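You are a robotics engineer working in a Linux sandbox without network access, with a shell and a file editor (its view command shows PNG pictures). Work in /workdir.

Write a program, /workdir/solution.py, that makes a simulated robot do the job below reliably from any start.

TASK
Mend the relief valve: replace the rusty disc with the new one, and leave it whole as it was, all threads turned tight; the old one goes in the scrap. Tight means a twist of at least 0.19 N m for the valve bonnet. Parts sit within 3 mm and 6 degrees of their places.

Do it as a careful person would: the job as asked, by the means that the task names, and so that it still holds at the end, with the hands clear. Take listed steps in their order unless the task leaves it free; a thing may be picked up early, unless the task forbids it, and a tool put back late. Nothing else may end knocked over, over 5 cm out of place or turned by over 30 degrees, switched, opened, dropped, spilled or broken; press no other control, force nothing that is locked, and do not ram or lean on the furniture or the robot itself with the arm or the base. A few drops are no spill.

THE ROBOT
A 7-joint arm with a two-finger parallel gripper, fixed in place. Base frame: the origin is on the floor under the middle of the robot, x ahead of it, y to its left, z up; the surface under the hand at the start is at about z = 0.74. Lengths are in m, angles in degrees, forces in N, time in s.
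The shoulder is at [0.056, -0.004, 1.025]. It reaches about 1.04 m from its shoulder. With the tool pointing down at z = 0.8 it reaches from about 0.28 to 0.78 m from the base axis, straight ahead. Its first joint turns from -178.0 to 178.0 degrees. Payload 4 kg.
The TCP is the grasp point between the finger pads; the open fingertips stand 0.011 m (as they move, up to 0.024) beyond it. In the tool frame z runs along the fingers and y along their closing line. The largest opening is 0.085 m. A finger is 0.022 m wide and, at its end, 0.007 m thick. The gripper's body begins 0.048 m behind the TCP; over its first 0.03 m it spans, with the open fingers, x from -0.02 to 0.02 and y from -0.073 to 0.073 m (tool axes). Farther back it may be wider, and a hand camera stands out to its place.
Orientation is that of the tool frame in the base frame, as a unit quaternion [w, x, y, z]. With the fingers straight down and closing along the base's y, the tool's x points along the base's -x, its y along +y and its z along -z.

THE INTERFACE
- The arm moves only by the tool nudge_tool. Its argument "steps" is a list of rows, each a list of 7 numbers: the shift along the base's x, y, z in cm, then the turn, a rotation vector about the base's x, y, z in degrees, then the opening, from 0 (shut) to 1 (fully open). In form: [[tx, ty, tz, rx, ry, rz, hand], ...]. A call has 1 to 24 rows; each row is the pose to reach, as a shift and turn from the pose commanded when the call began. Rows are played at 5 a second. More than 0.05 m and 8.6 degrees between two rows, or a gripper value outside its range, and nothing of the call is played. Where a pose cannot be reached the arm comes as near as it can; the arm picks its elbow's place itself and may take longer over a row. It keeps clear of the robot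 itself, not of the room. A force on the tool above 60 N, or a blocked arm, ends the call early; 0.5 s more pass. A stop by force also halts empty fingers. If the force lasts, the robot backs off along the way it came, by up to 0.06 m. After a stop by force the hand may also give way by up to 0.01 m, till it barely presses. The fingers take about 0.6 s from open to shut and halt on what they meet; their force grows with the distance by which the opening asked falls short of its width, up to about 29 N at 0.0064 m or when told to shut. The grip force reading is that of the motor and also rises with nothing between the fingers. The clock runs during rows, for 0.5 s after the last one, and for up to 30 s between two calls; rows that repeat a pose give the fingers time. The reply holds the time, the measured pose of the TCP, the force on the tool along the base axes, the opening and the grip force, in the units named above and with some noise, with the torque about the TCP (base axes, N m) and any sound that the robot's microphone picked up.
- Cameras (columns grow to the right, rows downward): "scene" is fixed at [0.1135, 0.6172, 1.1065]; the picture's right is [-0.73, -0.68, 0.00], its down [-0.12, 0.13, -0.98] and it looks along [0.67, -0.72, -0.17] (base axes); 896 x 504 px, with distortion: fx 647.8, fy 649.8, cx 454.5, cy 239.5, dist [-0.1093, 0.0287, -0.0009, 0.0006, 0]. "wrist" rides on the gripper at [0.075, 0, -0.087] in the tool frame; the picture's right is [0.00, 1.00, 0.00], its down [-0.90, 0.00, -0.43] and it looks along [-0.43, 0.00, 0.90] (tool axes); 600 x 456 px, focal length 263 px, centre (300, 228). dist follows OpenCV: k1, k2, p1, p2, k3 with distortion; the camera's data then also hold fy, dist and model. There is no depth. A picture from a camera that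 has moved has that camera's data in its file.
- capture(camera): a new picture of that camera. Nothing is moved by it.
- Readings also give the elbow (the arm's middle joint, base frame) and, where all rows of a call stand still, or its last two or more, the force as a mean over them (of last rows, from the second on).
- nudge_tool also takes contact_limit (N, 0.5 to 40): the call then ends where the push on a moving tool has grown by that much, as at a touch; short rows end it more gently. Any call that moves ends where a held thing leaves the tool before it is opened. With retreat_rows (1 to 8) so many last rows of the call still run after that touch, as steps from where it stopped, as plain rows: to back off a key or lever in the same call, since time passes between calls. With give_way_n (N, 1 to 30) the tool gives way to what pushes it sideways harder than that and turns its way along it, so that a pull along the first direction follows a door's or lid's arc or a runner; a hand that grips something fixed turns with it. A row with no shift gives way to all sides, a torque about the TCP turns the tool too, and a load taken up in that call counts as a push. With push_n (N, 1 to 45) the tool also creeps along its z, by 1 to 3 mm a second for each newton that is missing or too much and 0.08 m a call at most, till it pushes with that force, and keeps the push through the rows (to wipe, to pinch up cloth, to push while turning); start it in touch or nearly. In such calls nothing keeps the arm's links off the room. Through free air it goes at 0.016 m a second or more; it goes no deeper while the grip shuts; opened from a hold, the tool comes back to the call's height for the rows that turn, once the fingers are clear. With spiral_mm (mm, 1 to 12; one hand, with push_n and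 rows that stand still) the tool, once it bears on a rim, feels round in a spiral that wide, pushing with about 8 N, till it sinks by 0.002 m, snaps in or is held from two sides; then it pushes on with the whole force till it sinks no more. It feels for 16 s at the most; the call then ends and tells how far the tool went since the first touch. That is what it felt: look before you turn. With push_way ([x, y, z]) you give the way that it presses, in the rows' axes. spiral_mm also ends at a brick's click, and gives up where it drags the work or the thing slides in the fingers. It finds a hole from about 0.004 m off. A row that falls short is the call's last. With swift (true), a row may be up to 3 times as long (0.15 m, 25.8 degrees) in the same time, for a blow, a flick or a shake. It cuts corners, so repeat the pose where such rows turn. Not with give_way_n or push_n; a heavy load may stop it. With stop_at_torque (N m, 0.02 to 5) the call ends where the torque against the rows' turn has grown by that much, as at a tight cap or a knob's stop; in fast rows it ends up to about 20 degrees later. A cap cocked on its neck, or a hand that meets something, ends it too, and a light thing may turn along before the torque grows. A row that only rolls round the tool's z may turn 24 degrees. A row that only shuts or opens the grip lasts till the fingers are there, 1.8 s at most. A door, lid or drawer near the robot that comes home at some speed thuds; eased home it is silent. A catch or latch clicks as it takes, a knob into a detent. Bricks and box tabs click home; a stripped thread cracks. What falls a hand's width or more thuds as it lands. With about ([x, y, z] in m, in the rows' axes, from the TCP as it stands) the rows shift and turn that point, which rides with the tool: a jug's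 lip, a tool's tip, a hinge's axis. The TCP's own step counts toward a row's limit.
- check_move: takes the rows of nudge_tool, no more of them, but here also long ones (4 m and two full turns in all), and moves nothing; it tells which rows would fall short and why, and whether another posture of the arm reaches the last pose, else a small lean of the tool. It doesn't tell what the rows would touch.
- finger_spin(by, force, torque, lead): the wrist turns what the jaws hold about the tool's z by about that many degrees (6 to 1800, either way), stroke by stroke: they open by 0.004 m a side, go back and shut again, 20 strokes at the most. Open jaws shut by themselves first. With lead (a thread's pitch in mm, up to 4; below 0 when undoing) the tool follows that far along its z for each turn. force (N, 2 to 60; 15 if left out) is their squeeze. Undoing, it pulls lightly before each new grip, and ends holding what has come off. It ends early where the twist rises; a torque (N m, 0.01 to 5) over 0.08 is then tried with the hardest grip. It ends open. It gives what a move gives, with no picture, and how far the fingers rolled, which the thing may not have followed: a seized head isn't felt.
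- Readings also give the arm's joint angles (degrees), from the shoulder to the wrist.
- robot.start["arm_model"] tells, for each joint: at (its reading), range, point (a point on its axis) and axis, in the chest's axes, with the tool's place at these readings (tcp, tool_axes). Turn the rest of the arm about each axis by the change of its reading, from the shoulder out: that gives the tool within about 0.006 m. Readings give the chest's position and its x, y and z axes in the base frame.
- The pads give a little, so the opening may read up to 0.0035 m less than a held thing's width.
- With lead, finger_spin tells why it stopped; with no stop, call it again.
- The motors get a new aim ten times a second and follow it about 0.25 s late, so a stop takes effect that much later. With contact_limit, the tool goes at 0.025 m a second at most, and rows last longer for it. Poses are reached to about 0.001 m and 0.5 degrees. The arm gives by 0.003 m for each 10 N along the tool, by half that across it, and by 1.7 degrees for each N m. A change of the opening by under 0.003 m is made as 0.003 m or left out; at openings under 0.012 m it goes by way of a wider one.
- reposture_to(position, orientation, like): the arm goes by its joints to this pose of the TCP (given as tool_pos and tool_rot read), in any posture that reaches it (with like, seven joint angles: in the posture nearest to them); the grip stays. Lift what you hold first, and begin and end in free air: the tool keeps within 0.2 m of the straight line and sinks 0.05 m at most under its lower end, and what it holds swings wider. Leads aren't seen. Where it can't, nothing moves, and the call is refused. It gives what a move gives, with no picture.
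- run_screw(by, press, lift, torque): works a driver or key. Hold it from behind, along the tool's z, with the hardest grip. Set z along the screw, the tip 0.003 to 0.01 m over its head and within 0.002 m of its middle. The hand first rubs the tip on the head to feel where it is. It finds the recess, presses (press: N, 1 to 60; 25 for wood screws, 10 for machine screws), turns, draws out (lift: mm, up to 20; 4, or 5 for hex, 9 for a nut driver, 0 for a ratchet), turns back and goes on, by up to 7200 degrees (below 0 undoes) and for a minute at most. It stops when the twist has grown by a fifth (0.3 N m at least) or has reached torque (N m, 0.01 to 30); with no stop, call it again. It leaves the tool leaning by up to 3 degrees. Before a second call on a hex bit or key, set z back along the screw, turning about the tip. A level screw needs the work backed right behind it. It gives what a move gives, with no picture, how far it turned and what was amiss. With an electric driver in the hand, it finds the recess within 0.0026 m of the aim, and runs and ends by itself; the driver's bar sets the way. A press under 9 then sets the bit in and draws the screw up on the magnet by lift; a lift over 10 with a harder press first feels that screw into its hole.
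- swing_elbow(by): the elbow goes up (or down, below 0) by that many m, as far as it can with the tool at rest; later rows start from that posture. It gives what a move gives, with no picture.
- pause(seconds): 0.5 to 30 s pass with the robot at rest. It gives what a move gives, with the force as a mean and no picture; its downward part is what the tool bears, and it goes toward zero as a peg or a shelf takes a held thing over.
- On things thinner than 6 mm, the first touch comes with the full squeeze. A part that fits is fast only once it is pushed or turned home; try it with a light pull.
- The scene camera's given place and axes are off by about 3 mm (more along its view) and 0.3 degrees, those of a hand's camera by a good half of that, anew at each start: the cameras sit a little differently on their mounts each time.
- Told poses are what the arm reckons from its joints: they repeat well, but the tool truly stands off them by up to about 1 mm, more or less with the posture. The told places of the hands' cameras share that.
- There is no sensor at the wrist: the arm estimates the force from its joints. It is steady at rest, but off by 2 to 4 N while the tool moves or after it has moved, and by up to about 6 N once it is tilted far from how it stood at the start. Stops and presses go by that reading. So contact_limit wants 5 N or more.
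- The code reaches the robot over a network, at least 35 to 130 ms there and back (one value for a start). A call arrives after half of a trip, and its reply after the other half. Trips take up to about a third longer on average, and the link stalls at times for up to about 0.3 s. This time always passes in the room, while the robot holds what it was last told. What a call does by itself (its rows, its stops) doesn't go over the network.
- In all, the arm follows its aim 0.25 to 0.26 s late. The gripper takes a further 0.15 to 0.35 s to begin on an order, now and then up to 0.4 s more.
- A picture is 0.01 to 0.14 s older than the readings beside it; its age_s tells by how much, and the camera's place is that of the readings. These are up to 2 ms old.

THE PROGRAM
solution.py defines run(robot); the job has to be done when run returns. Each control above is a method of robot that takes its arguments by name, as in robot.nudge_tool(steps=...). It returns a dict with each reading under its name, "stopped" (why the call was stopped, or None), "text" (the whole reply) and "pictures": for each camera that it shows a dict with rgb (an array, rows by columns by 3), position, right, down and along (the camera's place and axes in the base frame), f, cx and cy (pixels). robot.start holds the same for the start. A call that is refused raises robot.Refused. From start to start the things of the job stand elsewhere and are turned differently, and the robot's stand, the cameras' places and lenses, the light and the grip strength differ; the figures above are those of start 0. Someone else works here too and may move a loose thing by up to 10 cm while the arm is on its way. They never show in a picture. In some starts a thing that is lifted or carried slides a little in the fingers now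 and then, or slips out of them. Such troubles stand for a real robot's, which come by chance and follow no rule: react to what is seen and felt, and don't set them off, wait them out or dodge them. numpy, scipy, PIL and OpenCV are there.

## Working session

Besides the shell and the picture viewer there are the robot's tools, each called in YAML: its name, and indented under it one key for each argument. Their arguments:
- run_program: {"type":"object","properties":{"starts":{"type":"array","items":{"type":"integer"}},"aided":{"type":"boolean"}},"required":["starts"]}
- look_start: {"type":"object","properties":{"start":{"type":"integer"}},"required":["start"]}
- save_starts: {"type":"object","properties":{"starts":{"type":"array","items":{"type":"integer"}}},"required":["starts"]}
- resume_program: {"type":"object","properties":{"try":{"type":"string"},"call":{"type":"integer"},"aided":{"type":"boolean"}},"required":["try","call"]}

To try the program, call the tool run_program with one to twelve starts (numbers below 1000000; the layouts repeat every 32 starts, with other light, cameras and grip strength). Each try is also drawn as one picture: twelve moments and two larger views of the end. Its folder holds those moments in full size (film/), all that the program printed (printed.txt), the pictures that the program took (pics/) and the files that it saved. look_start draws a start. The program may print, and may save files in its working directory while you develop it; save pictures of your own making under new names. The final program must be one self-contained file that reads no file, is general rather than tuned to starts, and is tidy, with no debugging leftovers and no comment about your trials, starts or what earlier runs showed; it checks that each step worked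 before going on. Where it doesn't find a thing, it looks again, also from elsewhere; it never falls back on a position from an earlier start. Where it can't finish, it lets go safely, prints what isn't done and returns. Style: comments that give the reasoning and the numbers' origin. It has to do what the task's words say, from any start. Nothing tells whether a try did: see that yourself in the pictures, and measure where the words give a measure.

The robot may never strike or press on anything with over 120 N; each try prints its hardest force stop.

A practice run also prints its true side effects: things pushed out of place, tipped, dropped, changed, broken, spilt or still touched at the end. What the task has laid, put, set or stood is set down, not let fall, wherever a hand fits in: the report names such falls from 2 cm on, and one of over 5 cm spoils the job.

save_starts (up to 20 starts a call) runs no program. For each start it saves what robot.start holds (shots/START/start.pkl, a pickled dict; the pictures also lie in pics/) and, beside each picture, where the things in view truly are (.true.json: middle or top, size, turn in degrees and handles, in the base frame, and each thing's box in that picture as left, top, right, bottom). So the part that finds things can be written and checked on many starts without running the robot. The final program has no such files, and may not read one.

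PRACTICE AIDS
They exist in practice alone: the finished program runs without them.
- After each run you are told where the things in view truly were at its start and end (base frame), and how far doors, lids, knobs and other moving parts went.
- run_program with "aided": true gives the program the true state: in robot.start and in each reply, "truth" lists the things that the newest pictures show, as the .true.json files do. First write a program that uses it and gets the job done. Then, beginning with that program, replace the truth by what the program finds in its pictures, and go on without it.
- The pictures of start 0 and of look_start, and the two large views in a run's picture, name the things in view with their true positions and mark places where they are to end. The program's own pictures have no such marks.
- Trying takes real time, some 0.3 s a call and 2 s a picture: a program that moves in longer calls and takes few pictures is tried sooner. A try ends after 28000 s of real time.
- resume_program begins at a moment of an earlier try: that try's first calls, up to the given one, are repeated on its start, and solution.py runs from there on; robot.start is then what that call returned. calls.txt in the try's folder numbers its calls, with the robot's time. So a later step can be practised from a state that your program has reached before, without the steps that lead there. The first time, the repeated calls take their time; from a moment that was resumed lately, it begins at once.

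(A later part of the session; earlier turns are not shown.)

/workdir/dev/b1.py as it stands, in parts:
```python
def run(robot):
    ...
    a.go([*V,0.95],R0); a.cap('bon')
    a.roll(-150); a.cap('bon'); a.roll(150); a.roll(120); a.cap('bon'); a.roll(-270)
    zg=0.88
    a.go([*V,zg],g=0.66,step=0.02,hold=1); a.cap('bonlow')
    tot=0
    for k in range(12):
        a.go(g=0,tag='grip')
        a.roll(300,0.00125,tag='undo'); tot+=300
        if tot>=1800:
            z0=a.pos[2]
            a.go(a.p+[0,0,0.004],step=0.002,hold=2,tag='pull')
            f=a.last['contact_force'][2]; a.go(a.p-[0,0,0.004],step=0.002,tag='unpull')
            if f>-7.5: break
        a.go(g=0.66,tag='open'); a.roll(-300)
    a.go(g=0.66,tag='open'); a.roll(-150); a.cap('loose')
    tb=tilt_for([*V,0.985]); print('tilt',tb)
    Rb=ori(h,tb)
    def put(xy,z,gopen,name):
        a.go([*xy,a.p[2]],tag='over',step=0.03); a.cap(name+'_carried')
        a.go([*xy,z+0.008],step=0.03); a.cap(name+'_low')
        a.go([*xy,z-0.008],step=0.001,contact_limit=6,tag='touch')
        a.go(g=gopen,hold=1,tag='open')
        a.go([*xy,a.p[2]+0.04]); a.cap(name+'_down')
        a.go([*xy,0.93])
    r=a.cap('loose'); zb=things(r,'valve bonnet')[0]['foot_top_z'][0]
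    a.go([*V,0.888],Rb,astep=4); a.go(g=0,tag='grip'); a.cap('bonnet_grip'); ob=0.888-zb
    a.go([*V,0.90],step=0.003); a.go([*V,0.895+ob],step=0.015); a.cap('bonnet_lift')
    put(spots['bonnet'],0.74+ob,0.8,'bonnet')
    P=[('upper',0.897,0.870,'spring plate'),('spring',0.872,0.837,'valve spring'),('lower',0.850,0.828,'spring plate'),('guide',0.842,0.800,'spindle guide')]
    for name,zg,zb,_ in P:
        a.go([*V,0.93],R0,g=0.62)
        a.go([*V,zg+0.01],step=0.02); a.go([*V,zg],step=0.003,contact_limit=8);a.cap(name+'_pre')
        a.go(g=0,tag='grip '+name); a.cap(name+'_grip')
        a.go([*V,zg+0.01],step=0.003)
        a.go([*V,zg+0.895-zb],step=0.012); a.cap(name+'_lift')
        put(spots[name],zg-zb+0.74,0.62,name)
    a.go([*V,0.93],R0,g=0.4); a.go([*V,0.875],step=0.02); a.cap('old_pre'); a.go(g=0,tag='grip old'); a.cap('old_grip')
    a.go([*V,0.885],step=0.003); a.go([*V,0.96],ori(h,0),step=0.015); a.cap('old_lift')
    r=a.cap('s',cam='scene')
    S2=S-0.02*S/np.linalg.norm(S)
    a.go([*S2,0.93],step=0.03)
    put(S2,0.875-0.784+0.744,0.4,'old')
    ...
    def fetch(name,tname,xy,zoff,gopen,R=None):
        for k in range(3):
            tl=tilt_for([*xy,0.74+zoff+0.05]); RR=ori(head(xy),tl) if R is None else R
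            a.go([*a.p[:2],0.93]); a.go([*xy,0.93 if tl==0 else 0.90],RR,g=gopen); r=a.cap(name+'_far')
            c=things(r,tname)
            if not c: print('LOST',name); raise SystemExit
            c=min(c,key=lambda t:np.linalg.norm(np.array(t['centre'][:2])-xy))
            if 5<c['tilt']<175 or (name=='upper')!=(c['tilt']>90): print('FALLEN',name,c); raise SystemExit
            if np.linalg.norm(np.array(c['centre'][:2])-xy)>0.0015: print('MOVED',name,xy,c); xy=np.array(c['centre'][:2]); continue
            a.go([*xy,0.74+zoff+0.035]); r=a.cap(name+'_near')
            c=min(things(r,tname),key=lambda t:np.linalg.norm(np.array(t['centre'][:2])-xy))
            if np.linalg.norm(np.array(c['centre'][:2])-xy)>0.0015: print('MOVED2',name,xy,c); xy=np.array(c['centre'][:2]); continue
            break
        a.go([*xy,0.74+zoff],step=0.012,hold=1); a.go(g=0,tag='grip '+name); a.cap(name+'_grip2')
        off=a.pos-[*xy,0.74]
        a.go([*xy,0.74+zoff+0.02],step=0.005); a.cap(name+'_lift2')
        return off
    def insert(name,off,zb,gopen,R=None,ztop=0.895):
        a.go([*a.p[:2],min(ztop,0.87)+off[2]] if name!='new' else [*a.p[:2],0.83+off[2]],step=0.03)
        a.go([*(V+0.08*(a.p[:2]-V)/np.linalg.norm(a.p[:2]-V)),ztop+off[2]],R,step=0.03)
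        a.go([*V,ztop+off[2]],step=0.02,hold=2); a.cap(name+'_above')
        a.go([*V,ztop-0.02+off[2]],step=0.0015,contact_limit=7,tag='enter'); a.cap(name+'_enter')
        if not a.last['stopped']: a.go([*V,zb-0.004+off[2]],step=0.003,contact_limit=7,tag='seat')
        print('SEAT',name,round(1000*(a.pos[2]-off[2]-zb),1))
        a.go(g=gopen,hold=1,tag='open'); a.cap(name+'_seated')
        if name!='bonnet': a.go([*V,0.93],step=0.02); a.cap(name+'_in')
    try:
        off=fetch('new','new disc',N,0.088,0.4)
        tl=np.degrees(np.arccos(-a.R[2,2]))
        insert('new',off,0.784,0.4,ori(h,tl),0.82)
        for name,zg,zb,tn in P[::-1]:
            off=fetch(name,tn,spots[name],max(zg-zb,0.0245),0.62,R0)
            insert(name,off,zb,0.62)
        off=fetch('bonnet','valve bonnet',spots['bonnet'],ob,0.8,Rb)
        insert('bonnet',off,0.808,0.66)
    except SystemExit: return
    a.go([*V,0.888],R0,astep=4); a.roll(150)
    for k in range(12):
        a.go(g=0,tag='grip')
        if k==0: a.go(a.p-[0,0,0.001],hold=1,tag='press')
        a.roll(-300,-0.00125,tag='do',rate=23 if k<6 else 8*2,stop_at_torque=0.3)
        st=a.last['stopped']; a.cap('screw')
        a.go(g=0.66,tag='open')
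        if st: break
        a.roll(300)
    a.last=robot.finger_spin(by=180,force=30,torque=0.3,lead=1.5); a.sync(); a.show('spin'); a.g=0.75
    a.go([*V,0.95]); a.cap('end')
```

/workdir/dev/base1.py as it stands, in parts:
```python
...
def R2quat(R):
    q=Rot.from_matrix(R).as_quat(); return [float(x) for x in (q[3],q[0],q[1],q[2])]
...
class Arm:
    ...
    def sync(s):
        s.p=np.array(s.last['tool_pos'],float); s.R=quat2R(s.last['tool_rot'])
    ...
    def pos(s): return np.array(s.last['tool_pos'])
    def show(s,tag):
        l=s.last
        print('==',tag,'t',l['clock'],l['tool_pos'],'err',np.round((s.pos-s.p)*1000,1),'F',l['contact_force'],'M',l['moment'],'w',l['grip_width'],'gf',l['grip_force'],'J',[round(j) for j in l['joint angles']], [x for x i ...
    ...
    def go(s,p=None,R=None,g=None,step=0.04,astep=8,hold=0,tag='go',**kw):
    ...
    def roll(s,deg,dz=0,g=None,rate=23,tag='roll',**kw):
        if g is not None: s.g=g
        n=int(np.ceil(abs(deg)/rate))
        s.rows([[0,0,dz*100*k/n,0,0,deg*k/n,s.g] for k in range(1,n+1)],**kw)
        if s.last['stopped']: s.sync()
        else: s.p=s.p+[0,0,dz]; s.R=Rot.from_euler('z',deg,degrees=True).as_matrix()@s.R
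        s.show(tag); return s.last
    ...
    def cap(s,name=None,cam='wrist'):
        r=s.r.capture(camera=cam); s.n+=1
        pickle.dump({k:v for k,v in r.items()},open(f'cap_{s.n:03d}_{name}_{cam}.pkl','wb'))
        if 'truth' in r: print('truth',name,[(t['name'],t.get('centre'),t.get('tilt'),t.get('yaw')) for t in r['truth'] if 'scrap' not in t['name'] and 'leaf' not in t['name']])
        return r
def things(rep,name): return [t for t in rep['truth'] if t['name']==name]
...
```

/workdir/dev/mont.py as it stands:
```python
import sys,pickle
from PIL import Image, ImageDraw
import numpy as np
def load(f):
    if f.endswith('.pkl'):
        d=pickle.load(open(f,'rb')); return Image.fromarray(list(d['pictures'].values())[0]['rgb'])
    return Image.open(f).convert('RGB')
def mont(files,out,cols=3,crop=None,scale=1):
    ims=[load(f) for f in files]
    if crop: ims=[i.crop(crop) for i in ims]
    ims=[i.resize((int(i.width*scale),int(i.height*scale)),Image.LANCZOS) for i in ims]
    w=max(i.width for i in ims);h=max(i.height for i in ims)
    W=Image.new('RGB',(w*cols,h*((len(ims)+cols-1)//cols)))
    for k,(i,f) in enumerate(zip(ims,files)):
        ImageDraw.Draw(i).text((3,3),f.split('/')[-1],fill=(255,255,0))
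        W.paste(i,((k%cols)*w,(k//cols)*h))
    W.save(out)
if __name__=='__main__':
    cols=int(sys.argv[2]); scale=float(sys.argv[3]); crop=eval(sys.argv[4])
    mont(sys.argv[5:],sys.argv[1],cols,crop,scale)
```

run_program:
  starts: [3,11]
  aided: true

```text
start 3: the program ran to its end; ended at 249 s after 158 calls; force stops 0; side effects: none; picture: runs/006_start3/film.png
truly, at the start (base frame, m): new disc middle [0.555, -0.034, 0.792], turned -3.0 degrees; valve bonnet middle [0.68, 0.05, 0.858], turned -90.0 degrees; scrap top [0.69, -0.26, 0.744], turned -90.0 degrees
truly, at the end (base frame, m): 
0, -88.0), ('valve bonnet', [0.681, 0.188, 0.8], 0, -102.0), ('rusty disc', [0.68, 0.049, 0.835], 0, -90.0)]
== grip old t 227.2 [0.6803, 0.0494, 0.875] err [ 0.3 -0.6  0. ] F [0.5, 1.2, 0.6] M [-0.15, 0.15, 0.04] w 0.0067 gf 28.0 J [26, 58, 54, 60, -45, 80, 25] ['mean force: [0.71, 1.12, 0.85]']
truth old_grip []
== go t 228.7 [0.6798, 0.0494, 0.8844] err [-0.2 -0.6 -0.6] F [-1.2, 1.1, -1.5] M [-0.24, -0.19, -0.22] w 0.0067 gf 28.2 J [26, 58, 54, 60, -44, 81, 24] []
== go t 230.3 [0.68, 0.0487, 0.9598] err [ 0.  -1.3 -0.2] F [-0.1, 2.1, -2.1] M [-0.3, 0.01, -0.01] w 0.0067 gf 28.0 J [24, 54, 56, 51, -42, 91, 21] []
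truth old_lift []
truth s []
== go t 233.5 [0.6714, -0.2543, 0.9296] err [ 0.1 -1.4 -0.4] F [0.3, 1.2, 0.5] M [-0.26, -0.14, 0.11] w 0.0067 gf 27.1 J [-8, 61, 54, 39, -45, 93, 44] []
== over t 234.3 [0.6715, -0.2538, 0.9297] err [ 0.2 -0.9 -0.3] F [0.4, 1.2, 0.3] M [-0.27, -0.14, 0.11] w 0.0067 gf 28.0 J [-8, 60, 54, 39, -45, 93, 44] ['mean force: [0.39, 1.26, 0.27]']
truth old_carried []
== go t 235.6 [0.6716, -0.2534, 0.8431] err [ 0.3 -0.5  0.1] F [0.1, 0.3, -2.1] M [-0.01, -0.06, 0.02] w 0.0067 gf 27.9 J [-6, 65, 53, 49, -47, 82, 48] []
truth old_low []
== touch t 238.5 [0.6714, -0.2533, 0.8349] err [ 0.1 -0.4  0. ] F [0.5, 0.9, 2.8] M [-0.02, 0.18, 0.12] w 0.0067 gf 28.3 J [-6, 65, 52, 49, -47, 82, 48] ["stopped in row 11: the force on the tool changed by as much as was asked; the commanded pose now lies on the row's line, as far along as the tool got"]
== open t 239.9 [0.6714, -0.2533, 0.8349] err [ 0.1 -0.4  0. ] F [0.5, 1.0, 2.6] M [-0.02, 0.19, 0.11] w 0.0339 gf 0.1 J [-6, 65, 52, 49, -47, 82, 48] ['mean force: [0.44, 1.0, 2.62]']
== go t 241.5 [0.6717, -0.2536, 0.8747] err [ 0.4 -0.7 -0.2] F [1.5, 2.0, -0.1] M [-0.31, 0.21, -0.1] w 0.0339 gf 0.1 J [-6, 63, 52, 46, -45, 86, 46] []
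truth old_down []
== go t 242.6 [0.6712, -0.2531, 0.9294] err [-0.1 -0.2 -0.6] F [0.5, 1.9, -0.2] M [-0.38, 0.19, 0.26] w 0.0339 gf 0.0 J [-8, 60, 52, 40, -43, 92, 43] []
== go t 245.6 [0.6808, 0.0475, 0.9003] err [ 0.8 -2.5  0.3] F [0.1, 2.9, 0.4] M [-0.52, 0.18, 0.0] w 0.0339 gf 0.0 J [25, 57, 55, 58, -44, 84, 24] []
truth empty []
== go t 247.3 [0.6802, 0.0489, 0.9304] err [ 0.2 -1.1  0.4] F [1.0, 0.9, -0.7] M [-0.16, 0.24, 0.16] w 0.0339 gf 0.0 J [25, 55, 55, 55, -43, 87, 22] []
== go t 248.9 [0.5545, -0.0347, 0.9303] err [-0.5 -0.7  0.3] F [0.2, 1.3, -0.2] M [-0.09, 0.01, 0.09] w 0.0339 gf 0.0 J [31, 42, 63, 88, -39, 74, 33] []
truth new_far []
LOST new

start 11: the program ran to its end; ended at 252 s after 158 calls; force stops 0; side effects: none; picture: runs/006_start11/film.png
truly, at the start (base frame, m): new disc middle [0.707, 0.019, 0.792], turned -138.0 degrees; valve bonnet middle [0.73, 0.15, 0.858], turned -90.0 degrees; scrap top [0.74, -0.16, 0.744], turned -90.0 degrees
truly, at the end (base frame, m): 
 M [-0.03, -0.06, 0.15] w 0.0343 gf 0.0 J [22, 64, 37, 36, -33, 86, 11] []
truth old_pre []
== grip old t 232.1 [0.7295, 0.1499, 0.8736] err [-0.5 -0.1 -1.4] F [-1.7, 1.2, -0.4] M [-0.06, -0.14, 0.0] w 0.0068 gf 21.6 J [22, 64, 37, 35, -33, 86, 11] ['mean force: [-1.66, 1.06, 0.3]']
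truth old_grip []
== go t 233.6 [0.7297, 0.1503, 0.884] err [-0.3  0.3 -1. ] F [-1.7, -0.7, -0.7] M [0.07, -0.24, -0.16] w 0.0068 gf 21.8 J [22, 64, 37, 34, -33, 88, 10] []
== go t 235.3 [0.7299, 0.1493, 0.9596] err [-0.1 -0.7 -0.4] F [-1.1, 1.4, -1.5] M [-0.08, -0.22, -0.03] w 0.0068 gf 21.5 J [17, 64, 36, 18, -33, 102, 6] []
truth old_lift []
truth s []
== go t 238.4 [0.7196, -0.1557, 0.9296] err [-0.9  0.1 -0.4] F [-0.5, 0.7, -1.2] M [-0.06, -0.21, 0.19] w 0.0068 gf 21.9 J [-5, 61, 35, 32, -30, 92, 35] []
== over t 239.2 [0.7196, -0.1555, 0.9296] err [-0.9  0.3 -0.4] F [-0.2, 0.7, -1.4] M [-0.06, -0.18, 0.18] w 0.0068 gf 22.3 J [-5, 61, 35, 32, -30, 92, 35] ['mean force: [-0.31, 0.8, -1.1]']
truth old_carried []
== go t 240.5 [0.7203, -0.1559, 0.843] err [-0.2 -0.1  0. ] F [0.5, 1.1, -0.7] M [-0.17, 0.16, 0.1] w 0.0068 gf 21.3 J [-3, 64, 36, 42, -32, 80, 39] []
truth old_low []
== touch t 243.9 [0.7204, -0.1557, 0.8335] err [-0.1  0.1  0. ] F [-0.8, 0.9, 0.6] M [-0.03, 0.04, -0.06] w 0.0068 gf 21.6 J [-2, 64, 36, 43, -32, 79, 39] ["stopped in row 14: the force on the tool changed by as much as was asked; the commanded pose now lies on the row's line, as far along as the tool got"]
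== open t 245.2 [0.7204, -0.1557, 0.8335] err [-0.1  0.1  0. ] F [-0.8, 1.0, 0.7] M [-0.06, 0.05, -0.06] w 0.0341 gf 0.0 J [-2, 64, 36, 43, -32, 79, 39] ['mean force: [-0.75, 0.76, 0.65]']
== go t 246.0 [0.7201, -0.1553, 0.8735] err [-0.4  0.5  0. ] F [-2.2, -0.9, -1.2] M [0.09, -0.26, 0.28] w 0.0341 gf 0.0 J [-3, 62, 36, 40, -31, 84, 37] []
truth old_down []
== go t 247.1 [0.7194, -0.156, 0.9294] err [-1.1 -0.2 -0.6] F [-0.9, 0.7, -0.3] M [-0.04, -0.09, 0.07] w 0.0341 gf 0.0 J [-5, 61, 35, 32, -30, 92, 35] []
== go t 249.4 [0.7293, 0.1501, 0.8993] err [-0.7  0.1 -0.7] F [-0.4, 0.9, -0.5] M [-0.03, 0.02, 0.09] w 0.0341 gf 0.1 J [21, 63, 37, 32, -32, 90, 10] []
truth empty []
== go t 250.3 [0.7294, 0.1498, 0.9298] err [-0.6 -0.2 -0.2] F [-0.2, 0.1, -1.1] M [0.18, 0.17, 0.09] w 0.0341 gf 0.0 J [20, 63, 36, 27, -32, 95, 8] []
== go t 251.7 [0.7062, 0.0185, 0.9299] err [-0.8 -0.5 -0.1] F [-0.2, 0.2, -1.5] M [0.01, 0.01, 0.06] w 0.0341 gf 0.1 J [15, 55, 39, 47, -31, 86, 14] []
truth new_far []
LOST new
```

```bash
cd /workdir/runs/006_start3; head -75 printed.txt | cut -c1-230; python3 /workdir/dev/mont.py /tmp/a.png 4 0.8 None cap_00[1-4]* *_bonlow* *bonnet_lift* *old_lift* *new_far*
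```

```text
== go t 1.0 [0.4545, 0.0694, 1.1003] err [-0.2  0.4  0.3] F [-0.2, 1.0, -2.2] M [-0.18, 0.04, -0.04] w 0.0851 gf 0.1 J [-36, 25, -71, 82, 24, 90, 146] []
== rep t 9.4 [0.5498, 0.0407, 1.0799] err [0. 0. 0.] F [-0.4, 1.6, 0.0] M [-0.23, 0.07, 0.05] w 0.0851 gf 0.0 J [4, 25, -2, 68, 1, 87, -1] []
truth over0 [('new disc', [0.555, -0.034, 0.792], 0, -3.0), ('valve bonnet', [0.68, 0.05, 0.858], 0, -90.0)]
== go t 11.3 [0.5201, -0.1807, 1.0798] err [ 0.1 -0.7 -0.2] F [0.4, 1.7, -0.4] M [-0.28, 0.0, 0.12] w 0.0851 gf 0.1 J [-18, 25, 7, 68, -4, 87, 4] []
truth over [('new disc', [0.555, -0.034, 0.792], 0, -3.0), ('valve bonnet', [0.68, 0.05, 0.858], 0, -90.0)]
== go t 15.0 [0.5206, 0.2586, 1.0809] err [ 0.6 -1.4  0.9] F [0.2, 1.2, -0.2] M [-0.24, -0.08, -0.02] w 0.0851 gf 0.0 J [24, 31, -10, 58, 5, 91, -5] []
truth over [('new disc', [0.555, -0.034, 0.792], 0, -3.0), ('valve bonnet', [0.68, 0.05, 0.858], 0, -90.0)]
== go t 17.6 [0.5511, 0.0404, 1.0797] err [ 1.1  0.4 -0.3] F [-0.1, 1.0, 0.2] M [0.11, 0.02, -0.06] w 0.0851 gf 0.0 J [3, 8, -2, 97, 0, 50, 0] []
truth over [('new disc', [0.555, -0.034, 0.792], 0, -3.0), ('valve bonnet', [0.68, 0.05, 0.858], 0, -90.0)]
T {'new disc': {'name': 'new disc', 'centre': [0.555, -0.034, 0.792], 'size': [0.029, 0.029, 0.103], 'yaw': -3.0, 'tilt': 0, 'foot_top_z': [0.74, 0.843]}, 'valve bonnet': {'name': 'valve bonnet', 'centre': [0.68, 0.05, 0.858], 'si
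{'bonnet': array([0.68, 0.19]), 'upper': array([0.55, 0.11]), 'spring': array([0.54, 0.19]), 'lower': array([0.47, 0.07]), 'guide': array([0.47, 0.15])}
== go t 20.3 [0.6802, 0.0488, 0.9509] err [ 0.2 -1.2  0.9] F [-0.9, 2.0, -0.4] M [-0.33, -0.07, -0.03] w 0.0851 gf 0.1 J [4, 48, 0, 51, 0, 81, 0] []
truth bon [('new disc', [0.555, -0.034, 0.792], 0, -3.0), ('valve bonnet', [0.68, 0.05, 0.858], 0, -90.0)]
== roll t 23.5 [0.6796, 0.05, 0.9509] err [-0.4  0.   0.9] F [0.2, 0.7, -0.2] M [-0.1, -0.14, 0.02] w 0.0851 gf 0.0 J [26, 56, 62, 53, -47, 91, -127] []
truth bon [('new disc', [0.555, -0.034, 0.792], 0, -3.0), ('valve bonnet', [0.68, 0.05, 0.858], 0, -90.0)]
== roll t 27.0 [0.6803, 0.0504, 0.95] err [0.3 0.4 0. ] F [-0.8, 1.1, -0.5] M [-0.18, -0.15, 0.04] w 0.0851 gf 0.1 J [-13, 57, -54, 50, 43, 89, -20] []
== roll t 29.6 [0.68, 0.0494, 0.9497] err [ 0.  -0.6 -0.3] F [0.5, 2.0, -0.4] M [-0.32, 0.09, 0.03] w 0.0851 gf 0.0 J [-16, 63, -73, 50, 59, 96, 94] []
truth bon [('new disc', [0.555, -0.034, 0.792], 0, -3.0), ('valve bonnet', [0.68, 0.05, 0.858], 0, -90.0)]
== roll t 35.1 [0.6803, 0.0487, 0.9499] err [ 0.3 -1.3 -0.1] F [-0.5, 1.4, 1.2] M [-0.18, -0.02, 0.13] w 0.0851 gf 0.1 J [25, 55, 58, 53, -44, 90, -128] []
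== go t 36.7 [0.6802, 0.0488, 0.8797] err [ 0.2 -1.2 -0.3] F [0.8, 1.5, 1.1] M [-0.13, 0.23, -0.02] w 0.0563 gf 0.1 J [26, 58, 56, 60, -46, 81, -125] []
truth bonlow [('new disc', [0.555, -0.034, 0.792], 0, -3.0), ('valve bonnet', [0.68, 0.05, 0.858], 0, -90.0)]
== grip t 38.8 [0.6793, 0.0499, 0.8801] err [-0.7 -0.1  0.1] F [-2.3, 1.6, 0.5] M [-0.11, 0.12, -0.07] w 0.0429 gf 27.8 J [26, 58, 56, 60, -46, 81, -125] ['mean force: [-1.18, 1.63, 0.75]']
== undo t 43.9 [0.6804, 0.0495, 0.8813] err [ 0.4 -0.5  0. ] F [0.0, 4.1, 0.2] M [0.02, 0.23, 0.0] w 0.0419 gf 25.5 J [-16, 63, -60, 57, 51, 83, 124] []
== open t 45.1 [0.6804, 0.0485, 0.8812] err [ 0.4 -1.5 -0. ] F [-0.5, 2.2, 0.4] M [-0.25, -0.07, -0.18] w 0.056 gf 0.0 J [-16, 63, -60, 57, 51, 83, 124] ['mean force: [-0.26, 2.71, -0.06]']
== roll t 50.3 [0.6805, 0.0497, 0.881] err [ 0.5 -0.3 -0.2] F [-0.6, 0.0, -0.3] M [0.01, -0.02, 0.1] w 0.056 gf 0.0 J [29, 62, 68, 60, -55, 87, -122] []
== grip t 52.0 [0.6797, 0.0505, 0.8819] err [-0.3  0.5  0.7] F [-3.0, 2.5, 1.8] M [-0.03, -0.31, 0.0] w 0.0429 gf 28.3 J [29, 62, 67, 60, -55, 86, -121] ['mean force: [-2.17, 1.57, 1.35]']
== undo t 57.1 [0.6801, 0.0498, 0.883] err [ 0.1 -0.2  0.5] F [-0.6, 4.1, 0.6] M [-0.45, 0.22, 0.01] w 0.0429 gf 27.6 J [-17, 64, -64, 57, 54, 85, 123] []
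== open t 58.3 [0.6802, 0.0487, 0.8819] err [ 0.2 -1.3 -0.6] F [0.2, 0.5, 0.1] M [-0.26, 0.08, 0.14] w 0.0563 gf 0.0 J [-17, 64, -64, 57, 54, 85, 123] ['mean force: [-0.21, 2.21, 0.52]']
== roll t 63.4 [0.6797, 0.049, 0.8825] err [-0.3 -1.   0. ] F [1.1, 0.4, -0.7] M [-0.19, 0.12, 0.03] w 0.0563 gf 0.1 J [30, 63, 70, 60, -57, 87, -120] []
== grip t 65.1 [0.679, 0.0502, 0.8829] err [-1.   0.2  0.4] F [-3.5, 2.0, 0.4] M [-0.36, -0.02, 0.1] w 0.0429 gf 28.3 J [30, 63, 70, 60, -57, 88, -121] ['mean force: [-2.01, 1.65, -0.1]']
== undo t 70.2 [0.6792, 0.0501, 0.884] err [-0.8  0.1  0.3] F [-2.7, 1.2, -0.5] M [-0.05, 0.44, -0.09] w 0.0429 gf 27.9 J [-15, 61, -56, 57, 47, 81, 126] []
== open t 71.9 [0.6792, 0.0501, 0.8841] err [-0.8  0.1  0.4] F [1.0, 0.8, -0.2] M [-0.15, 0.37, -0.16] w 0.0563 gf 0.1 J [-15, 61, -55, 57, 47, 81, 126] ['mean force: [0.84, 0.54, -0.21]']
== roll t 77.1 [0.6806, 0.0489, 0.8834] err [ 0.6 -1.1 -0.3] F [0.0, 1.2, 0.5] M [-0.14, 0.03, -0.09] w 0.0563 gf 0.0 J [26, 58, 55, 60, -44, 81, -126] []
== grip t 79.0 [0.6798, 0.0503, 0.8838] err [-0.2  0.3  0.1] F [-0.1, 3.1, -1.5] M [0.06, 0.3, -0.05] w 0.0419 gf 27.7 J [26, 58, 54, 60, -44, 81, -126] ['mean force: [-0.18, 2.45, -0.41]']
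== undo t 84.3 [0.6801, 0.0492, 0.8843] err [ 0.1 -0.8 -0.7] F [0.7, 2.7, -1.5] M [-0.28, 0.11, 0.04] w 0.0419 gf 27.1 J [-14, 60, -52, 57, 43, 80, 127] []
== open t 85.5 [0.6802, 0.049, 0.8853] err [ 0.2 -1.   0.3] F [0.8, 1.4, -0.4] M [-0.2, 0.14, -0.1] w 0.056 gf 0.0 J [-14, 60, -52, 57, 43, 80, 128] ['mean force: [0.81, 1.86, -0.98]']
== roll t 90.6 [0.6798, 0.0494, 0.8856] err [-0.2 -0.6  0.6] F [0.0, 1.1, 0.2] M [-0.17, -0.01, 0.07] w 0.056 gf 0.1 J [25, 57, 53, 60, -43, 80, -126] []
== grip t 92.4 [0.68, 0.0491, 0.885] err [ 0.  -0.9  0. ] F [-0.5, 3.1, 0.2] M [-0.12, 0.09, 0.01] w 0.0429 gf 27.7 J [25, 57, 53, 60, -43, 81, -126] ['mean force: [-0.2, 2.16, 0.3]']
== undo t 97.6 [0.6801, 0.0487, 0.8851] err [ 0.1 -1.3 -1.1] F [-0.7, 2.7, -0.9] M [-0.18, -0.06, 0.04] w 0.0429 gf 27.8 J [-17, 62, -61, 57, 51, 84, 124] []
== open t 98.8 [0.6804, 0.0487, 0.8862] err [ 0.4 -1.3 -0. ] F [0.6, 1.5, 0.0] M [-0.42, 0.21, -0.2] w 0.0563 gf 0.1 J [-17, 62, -61, 57, 51, 84, 124] ['mean force: [-0.07, 1.99, -0.71]']
== roll t 103.9 [0.6799, 0.0492, 0.8859] err [-0.1 -0.8 -0.3] F [0.3, 1.2, -1.0] M [-0.31, -0.06, 0.21] w 0.0563 gf 0.0 J [29, 61, 66, 60, -53, 86, -122] []
== grip t 105.6 [0.6799, 0.049, 0.8857] err [-0.1 -1.  -0.5] F [-1.5, 3.5, -0.1] M [-0.31, -0.23, 0.11] w 0.0429 gf 27.6 J [28, 61, 65, 60, -53, 86, -122] ['mean force: [-1.17, 2.46, -0.38]']
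== undo t 110.8 [0.6802, 0.0489, 0.8866] err [ 0.2 -1.1 -0.9] F [-0.6, 2.1, -0.6] M [-0.04, -0.2, -0.11] w 0.0429 gf 27.6 J [-16, 61, -56, 57, 47, 82, 126] []
== pull t 112.2 [0.6804, 0.049, 0.8904] err [ 0.4 -1.  -1.1] F [-0.5, 1.3, -5.0] M [-0.32, 0.0, -0.17] w 0.0429 gf 27.9 J [-15, 60, -56, 56, 46, 82, 126] ['mean force: [-0.5, 1.28, -4.88]']
== unpull t 113.2 [0.6796, 0.05, 0.886] err [-0.4  0.  -1.5] F [-0.1, 2.6, -3.8] M [-0.15, 0.03, 0.01] w 0.0429 gf 28.0 J [-15, 60, -55, 57, 46, 82, 126] []
== open t 114.8 [0.6797, 0.0499, 0.8862] err [-0.3 -0.1 -1.3] F [0.3, 1.0, 0.6] M [-0.08, 0.08, -0.06] w 0.0568 gf 0.0 J [-15, 60, -55, 57, 46, 82, 126] ['mean force: [0.26, 1.14, 0.27]']
== roll t 117.3 [0.6798, 0.0495, 0.8873] err [-0.2 -0.5 -0.2] F [-0.7, 1.8, 0.5] M [-0.37, -0.02, 0.03] w 0.0568 gf 0.0 J [27, 59, 59, 60, -48, 83, 26] []
truth loose [('new disc', [0.555, -0.034, 0.792], 0, -3.0), ('valve bonnet', [0.68, 0.05, 0.862], 0, -102.0)]
tilt 0
truth loose [('new disc', [0.555, -0.034, 0.792], 0, -3.0), ('valve bonnet', [0.68, 0.05, 0.862], 0, -102.0)]
== go t 118.3 [0.68, 0.049, 0.8883] err [ 0.  -1.   0.3] F [0.3, 1.5, -0.3] M [-0.15, 0.06, -0.14] w 0.0568 gf 0.1 J [27, 59, 59, 59, -48, 83, 26] []
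== grip t 120.2 [0.6802, 0.0507, 0.8883] err [0.2 0.7 0.3] F [-2.4, 3.4, 0.5] M [-0.23, -0.1, -0.22] w 0.0429 gf 27.9 J [27, 59, 59, 59, -48, 83, 26] ['mean force: [-1.58, 2.89, 0.08]']
truth bonnet_grip [('new disc', [0.555, -0.034, 0.792], 0, -3.0), ('valve bonnet', [0.68, 0.05, 0.862], 0, -102.0)]
== go t 121.8 [0.6804, 0.049, 0.8998] err [ 0.4 -1.  -0.2] F [-0.3, 1.7, -3.6] M [-0.17, -0.07, -0.09] w 0.0429 gf 27.9 J [26, 58, 59, 58, -47, 85, 25] []
== go t 123.6 [0.6802, 0.0487, 0.9803] err [ 0.2 -1.3  0.3] F [0.1, 0.9, -4.1] M [-0.12, -0.04, -0.09] w 0.0429 gf 28.1 J [24, 54, 61, 48, -46, 95, 22] []
truth bonnet_lift [('new disc', [0.555, -0.034, 0.792], 0, -3.0), ('spindle guide', [0.68, 0.049, 0.813], 0, -90.0), ('spring plate', [0.68, 0.05, 0.835], 0, -90.0), ('valve bonnet', [0.68, 0.048, 0.954], 1, -102.0)]
== over t 125.6 [0.6803, 0.1889, 0.9798] err [ 0.3 -1.1 -0.2] F [1.2, 1.9, -4.0] M [-0.42, 0.2, 0.1] w 0.0429 gf 27.5 J [32, 58, 57, 37, -46, 99, 4] []
truth bonnet_carried [('new disc', [0.555, -0.034, 0.792], 0, -3.0), ('spindle guide', [0.68, 0.049, 0.813], 0, -90.0), ('spring plate', [0.68, 0.05, 0.835], 0, -90.0), ('valve spring', [0.68, 0.05, 0.856], 0, -90.0), ('spring pla
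== go t 127.3 [0.681, 0.1891, 0.833] err [ 1.  -0.9  0. ] F [-0.1, 1.3, -2.3] M [-0.29, -0.07, 0.03] w 0.0429 gf 28.0 J [36, 65, 56, 55, -50, 81, 12] []
truth bonnet_low [('new disc', [0.555, -0.034, 0.792], 0, -3.0), ('spindle guide', [0.68, 0.049, 0.813], 0, -90.0), ('spring plate', [0.68, 0.05, 0.835], 0, -90.0), ('valve spring', [0.68, 0.05, 0.856], 0, -90.0), ('valve bonnet',
== touch t 130.3 [0.6806, 0.189, 0.8256] err [ 0.6 -1.   0. ] F [0.6, 1.4, -1.2] M [-0.36, 0.09, 0.05] w 0.0429 gf 28.4 J [36, 65, 56, 55, -50, 80, 12] ["stopped in row 12: the force on the tool changed by as much as was asked; th
== open t 131.7 [0.6799, 0.1889, 0.826] err [-0.1 -1.1  0.4] F [-0.1, 1.9, 0.1] M [-0.23, 0.14, 0.07] w 0.0685 gf 0.0 J [37, 65, 56, 55, -50, 80, 12] ['mean force: [0.11, 1.61, 0.11]']
== go t 132.5 [0.6802, 0.1886, 0.8658] err [ 0.2 -1.4  0.2] F [-0.6, 1.5, 0.9] M [-0.27, -0.05, 0.08] w 0.0685 gf 0.0 J [36, 63, 56, 52, -48, 84, 10] []
truth bonnet_down [('new disc', [0.555, -0.034, 0.792], 0, -3.0), ('spindle guide', [0.68, 0.049, 0.813], 0, -90.0), ('spring plate', [0.68, 0.05, 0.835], 0, -90.0), ('valve spring', [0.68, 0.05, 0.856], 0, -90.0), ('spring plate'
== go t 133.6 [0.6798, 0.1887, 0.9297] err [-0.2 -1.3 -0.3] F [-0.2, 0.6, -0.7] M [-0.17, 0.15, 0.03] w 0.0685 gf 0.1 J [34, 59, 58, 46, -47, 92, 8] []
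== go t 135.0 [0.6803, 0.0495, 0.9301] err [ 0.3 -0.5  0.1] F [0.5, 1.8, 0.0] M [-0.15, 0.17, 0.08] w 0.0525 gf 0.0 J [25, 56, 58, 55, -45, 88, 24] []
== go t 136.2 [0.6801, 0.049, 0.9072] err [ 0.1 -1.   0.2] F [0.0, 1.5, 1.9] M [-0.37, 0.11, 0.14] w 0.0525 gf 0.3 J [26, 57, 58, 58, -45, 85, 24] []
== go t 137.6 [0.6801, 0.049, 0.8965] err [ 0.1 -1.  -0.5] F [0.1, 0.8, 3.0] M [-0.11, -0.05, -0.05] w 0.0525 gf 0.0 J [26, 58, 57, 58, -46, 84, 25] []
truth upper_pre [('new disc', [0.555, -0.034, 0.792], 0, -3.0), ('spindle guide', [0.68, 0.049, 0.813], 0, -90.0), ('spring plate', [0.68, 0.05, 0.835], 0, -90.0), ('valve spring', [0.68, 0.05, 0.856], 0, -90.0), ('spring plate', 
== grip upper t 139.5 [0.6802, 0.049, 0.8967] err [ 0.2 -1.  -0.3] F [0.2, 0.8, 2.9] M [-0.09, -0.05, -0.08] w 0.0312 gf 27.8 J [26, 58, 57, 58, -46, 84, 25] ['mean force: [0.16, 0.8, 2.97]']
truth upper_grip [('new disc', [0.555, -0.034, 0.792], 0, -3.0), ('spindle guide', [0.68, 0.049, 0.813], 0, -90.0), ('spring plate', [0.68, 0.049, 0.835], 1, -90.0), ('valve spring', [0.68, 0.049, 0.856], 1, -90.0), ('spring plate
== go t 141.0 [0.6802, 0.0496, 0.9074] err [ 0.2 -0.4  0.4] F [1.0, 2.2, -2.3] M [-0.18, 0.28, 0.0] w 0.0312 gf 27.1 J [26, 57, 57, 57, -45, 85, 24] []
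== go t 142.0 [0.6803, 0.0487, 0.9224] err [ 0.3 -1.3  0.4] F [-0.2, 0.9, -1.6] M [-0.21, 0.03, -0.09] w 0.0312 gf 27.0 J [26, 57, 59, 56, -46, 87, 24] []
truth upper_lift [('new disc', [0.555, -0.034, 0.792], 0, -3.0), ('spindle guide', [0.68, 0.049, 0.813], 0, -90.0), ('spring plate', [0.68, 0.05, 0.835], 0, -90.0), ('valve spring', [0.68, 0.05, 0.856], 0, -90.0), ('spring plate',
== over t 143.8 [0.5494, 0.1089, 0.9222] err [-0.6 -1.1  0.2] F [2.3, 0.8, 0.2] M [-0.07, 0.22, -0.05] w 0.0312 gf 27.4 J [47, 44, 63, 88, -40, 74, 26] []
```

View /tmp/a.png

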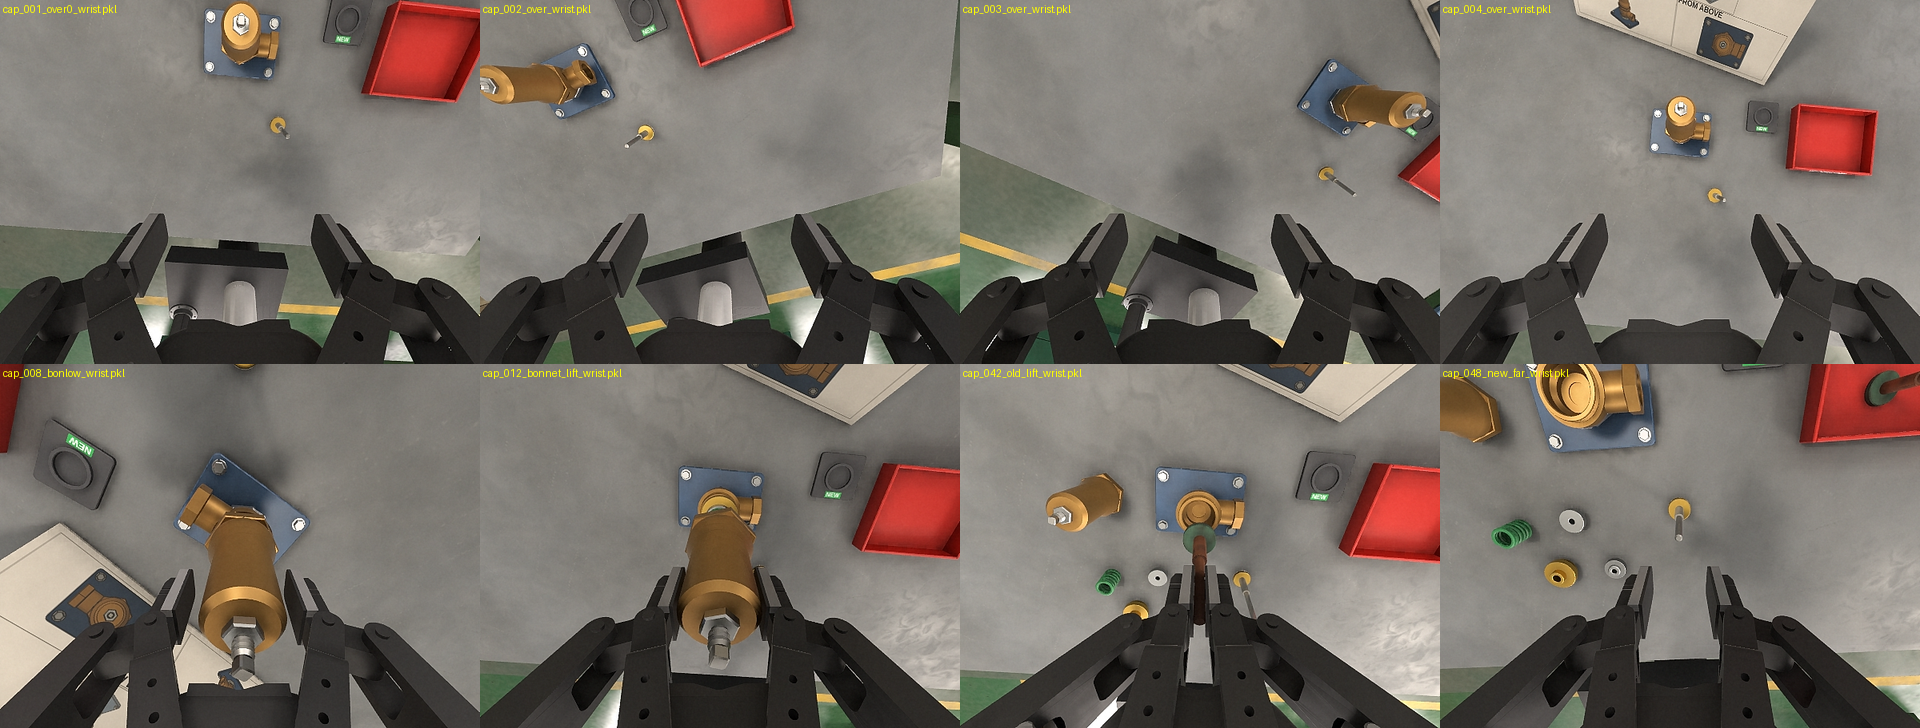

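```bash
cd /workdir/runs; for d in 005_start3 006_start3 006_start11; do echo $d; grep '^truth' $d/printed.txt | awk '{print $2, length($0)}' | tr '\n' ';'; echo; done; grep -E 'truth (guide|old)' 006_start11/printed.txt | cut -c1-600; grep -E 'pull' 006_start11/printed.txt | cut -c1-200;  grep -E 'truth (loose|bonnet)' 006_start11/printed.txt | cut -c1-600
```

```text
005_start3
[('new 344;[('new 344;[('new 344;[('new 344;[('new 344;[('new 345;[] 8;[] 8;[] 8;[] 8;[] 8;[] 8;[] 8;[] 8;[] 8;[] 8;[] 8;[] 8;[] 8;[] 8;[] 8;[] 8;[] 8;[] 8;[] 8;[] 8;[] 8;
006_start3
over0 108;over 107;over 107;over 107;bon 106;bon 106;bon 106;bonlow 109;loose 109;loose 109;bonnet_grip 115;bonnet_lift 216;bonnet_carried 367;bonnet_low 264;bonnet_down 362;upper_pre 360;upper_grip 365;upper_lift 362;upper_carried 318;upper_low 166;upper_down 19;spring_pre 19;spring_grip 20;spring_lift 20;spring_carried 23;spring_low 19;spring_down 20;lower_pre 18;lower_grip 313;lower_lift 19;lower_carried 22;lower_low 18;lower_down 19;guide_pre 18;guide_grip 313;guide_lift 19;guide_carried 22;guide_low 18;guide_down 19;old_pre 259;old_grip 17;old_lift 17;s 10;old_carried 20;old_low 16;old_down 17;empty 14;new_far 16;
006_start11
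over0 109;over 108;over 108;over 108;bon 107;bon 107;bon 107;bonlow 110;loose 109;loose 109;bonnet_grip 115;bonnet_lift 165;bonnet_carried 365;bonnet_low 165;bonnet_down 212;upper_pre 357;upper_grip 358;upper_lift 358;upper_carried 361;upper_low 162;upper_down 19;spring_pre 19;spring_grip 20;spring_lift 20;spring_carried 23;spring_low 19;spring_down 20;lower_pre 18;lower_grip 19;lower_lift 19;lower_carried 22;lower_low 162;lower_down 163;guide_pre 18;guide_grip 19;guide_lift 19;guide_carried 22;guide_low 18;guide_down 19;old_pre 16;old_grip 17;old_lift 17;s 10;old_carried 20;old_low 16;old_down 17;empty 14;new_far 16;
truth guide_pre []
truth guide_grip []
truth guide_lift []
truth guide_carried []
truth guide_low []
truth guide_down []
truth old_pre []
truth old_grip []
truth old_lift []
truth old_carried []
truth old_low []
truth old_down []
== pull t 121.6 [0.7292, 0.1502, 0.8909] err [-0.8  0.2 -0.6] F [-0.3, -0.6, -4.0] M [0.0, -0.12, 0.08] w 0.0429 gf 21.4 J [4, 67, -44, 31, 39, 90, 138] ['mean force: [-1.36, 0.68, -3.94]']
== unpull t 122.6 [0.7294, 0.1504, 0.887] err [-0.6  0.4 -0.5] F [0.1, 1.2, -3.5] M [-0.18, -0.07, 0.04] w 0.0429 gf 21.8 J [3, 67, -44, 31, 39, 90, 138] []
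truth loose [('new disc', [0.707, 0.019, 0.792], 0, -138.0), ('valve bonnet', [0.73, 0.15, 0.862], 0, -93.0)]
truth loose [('new disc', [0.707, 0.019, 0.792], 0, -138.0), ('valve bonnet', [0.73, 0.15, 0.862], 0, -93.0)]
truth bonnet_grip [('new disc', [0.707, 0.019, 0.792], 0, -138.0), ('valve bonnet', [0.73, 0.15, 0.862], 0, -93.0)]
truth bonnet_lift [('new disc', [0.707, 0.019, 0.792], 0, -138.0), ('spindle guide', [0.73, 0.15, 0.813], 0, -90.0), ('valve bonnet', [0.73, 0.15, 0.954], 1, -93.0)]
truth bonnet_carried [('new disc', [0.707, 0.019, 0.792], 0, -138.0), ('spindle guide', [0.73, 0.15, 0.813], 0, -90.0), ('spring plate', [0.73, 0.15, 0.835], 0, -90.0), ('valve spring', [0.73, 0.15, 0.856], 0, -90.0), ('spring plate', [0.73, 0.15, 0.877], 180, -90.0), ('valve bonnet', [0.589, 0.14, 0.954], 1, -93.0), ('rusty disc', [0.73, 0.15, 0.835], 0, -90.0)]
truth bonnet_low [('new disc', [0.707, 0.019, 0.792], 0, -138.0), ('spindle guide', [0.73, 0.15, 0.813], 0, -90.0), ('valve bonnet', [0.59, 0.139, 0.807], 1, -93.0)]
truth bonnet_down [('new disc', [0.707, 0.019, 0.792], 0, -138.0), ('spindle guide', [0.73, 0.15, 0.813], 0, -90.0), ('spring plate', [0.73, 0.15, 0.835], 0, -90.0), ('valve bonnet', [0.59, 0.14, 0.8], 0, -93.0)]
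```

View /workdir/runs/006_start11/film.png

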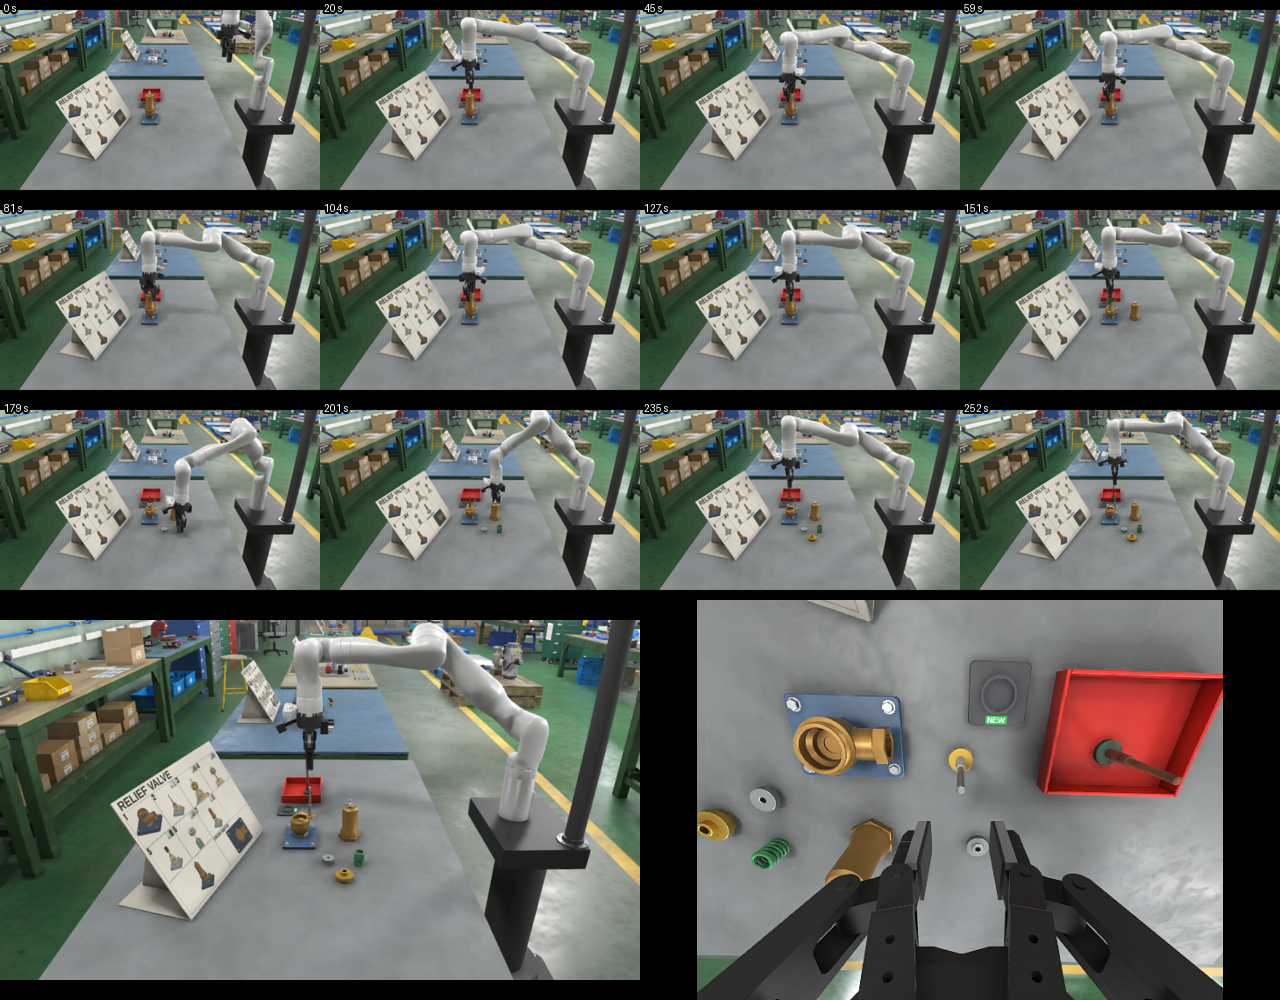

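```bash
cd /workdir/dev; python3 - <<'EOF'
s=open('b1.py').read()
s=s.replace("if tot>=1800:","if tot>=600:")
s=s.replace("""    a.go(g=0.66,tag='open'); a.roll(-150); a.cap('loose')
""","""    print('TURNED',tot)
    a.go(g=0.66,tag='open'); a.roll(-150); a.cap('loose')
    a.go([*V,0.95])
    a.last=robot.reposture_to(position=[*V,0.95],orientation=R2quat(R0),like=[h,50,0,50,0,80,0]); a.sync(); a.show('rep')
    def fine(p):
        a.go(p,hold=1,step=0.02,tag='fine0')
        for k in range(2):
            e=np.array(p)-a.pos
            if np.hypot(*e[:2])<0.0004: break
            a.go(a.p+e*[1,1,0],hold=1,tag='fine')
""")
s=s.replace("""            if not c: print('LOST',name); raise SystemExit
""","""            if not c:
                a.go([*xy,0.74+zoff+0.035]); r=a.cap(name+'_near'); break
""")
s=s.replace("""r=a.cap(name+'_near')
            c=min(""","""r=a.cap(name+'_near')
            if not things(r,tname): break
            c=min(""")
s=s.replace("""        a.go([*V,ztop+off[2]],step=0.02,hold=2); a.cap(name+'_above')
        a.go([*V,ztop-0.02+off[2]],step=0.0015,contact_limit=7,tag='enter'); a.cap(name+'_enter')
        if not a.last['stopped']: a.go([*V,zb-0.004+off[2]],step=0.003,contact_limit=7,tag='seat')""","""        fine([*V,ztop+off[2]]); a.cap(name+'_above')
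        a.go([*a.p[:2],ztop-0.02+off[2]],step=0.0015,contact_limit=7,tag='enter'); a.cap(name+'_enter')
        if not a.last['stopped']: a.go([*a.p[:2],zb-0.004+off[2]],step=0.003,contact_limit=7,tag='seat')""")
s=s.replace("a.go([*xy,0.74+zoff],step=0.012,hold=1); a.go(g=0,tag='grip '+name)","fine([*xy,0.74+zoff]); a.go(g=0,tag='grip '+name)")
s=s.replace("""        a.go([*xy,z-0.008],step=0.001,contact_limit=6,tag='touch')
""","""        a.go([*xy,z-0.008],step=0.001,contact_limit=6,tag='touch')
        if name in spots: spots[name]=a.pos[:2]-(gp[0]-V)
""")
s=s.replace("a.go(g=0,tag='grip'); a.cap('bonnet_grip');","a.go(g=0,tag='grip'); gp=[a.pos[:2]]; a.cap('bonnet_grip');")
s=s.replace("a.go(g=0,tag='grip '+name); a.cap(name+'_grip')\n","a.go(g=0,tag='grip '+name); gp[0]=a.pos[:2]; a.cap(name+'_grip')\n")
s=s.replace("insert('bonnet',off,0.808,0.66)","insert('bonnet',off,0.802,0.66)").replace("rate=23 if k<6 else 8*2","rate=23 if k<2 else 8")
s=s.replace("n=int(np.ceil(abs(deg)/rate))","XX")
s=s.replace("rate=23 if k<2 else 8","rate=23 if k<2 else 13")
open('b1.py','w').write(s)
EOF
cat base1.py b1.py > ../solution.py
```

```text
(no output)
```

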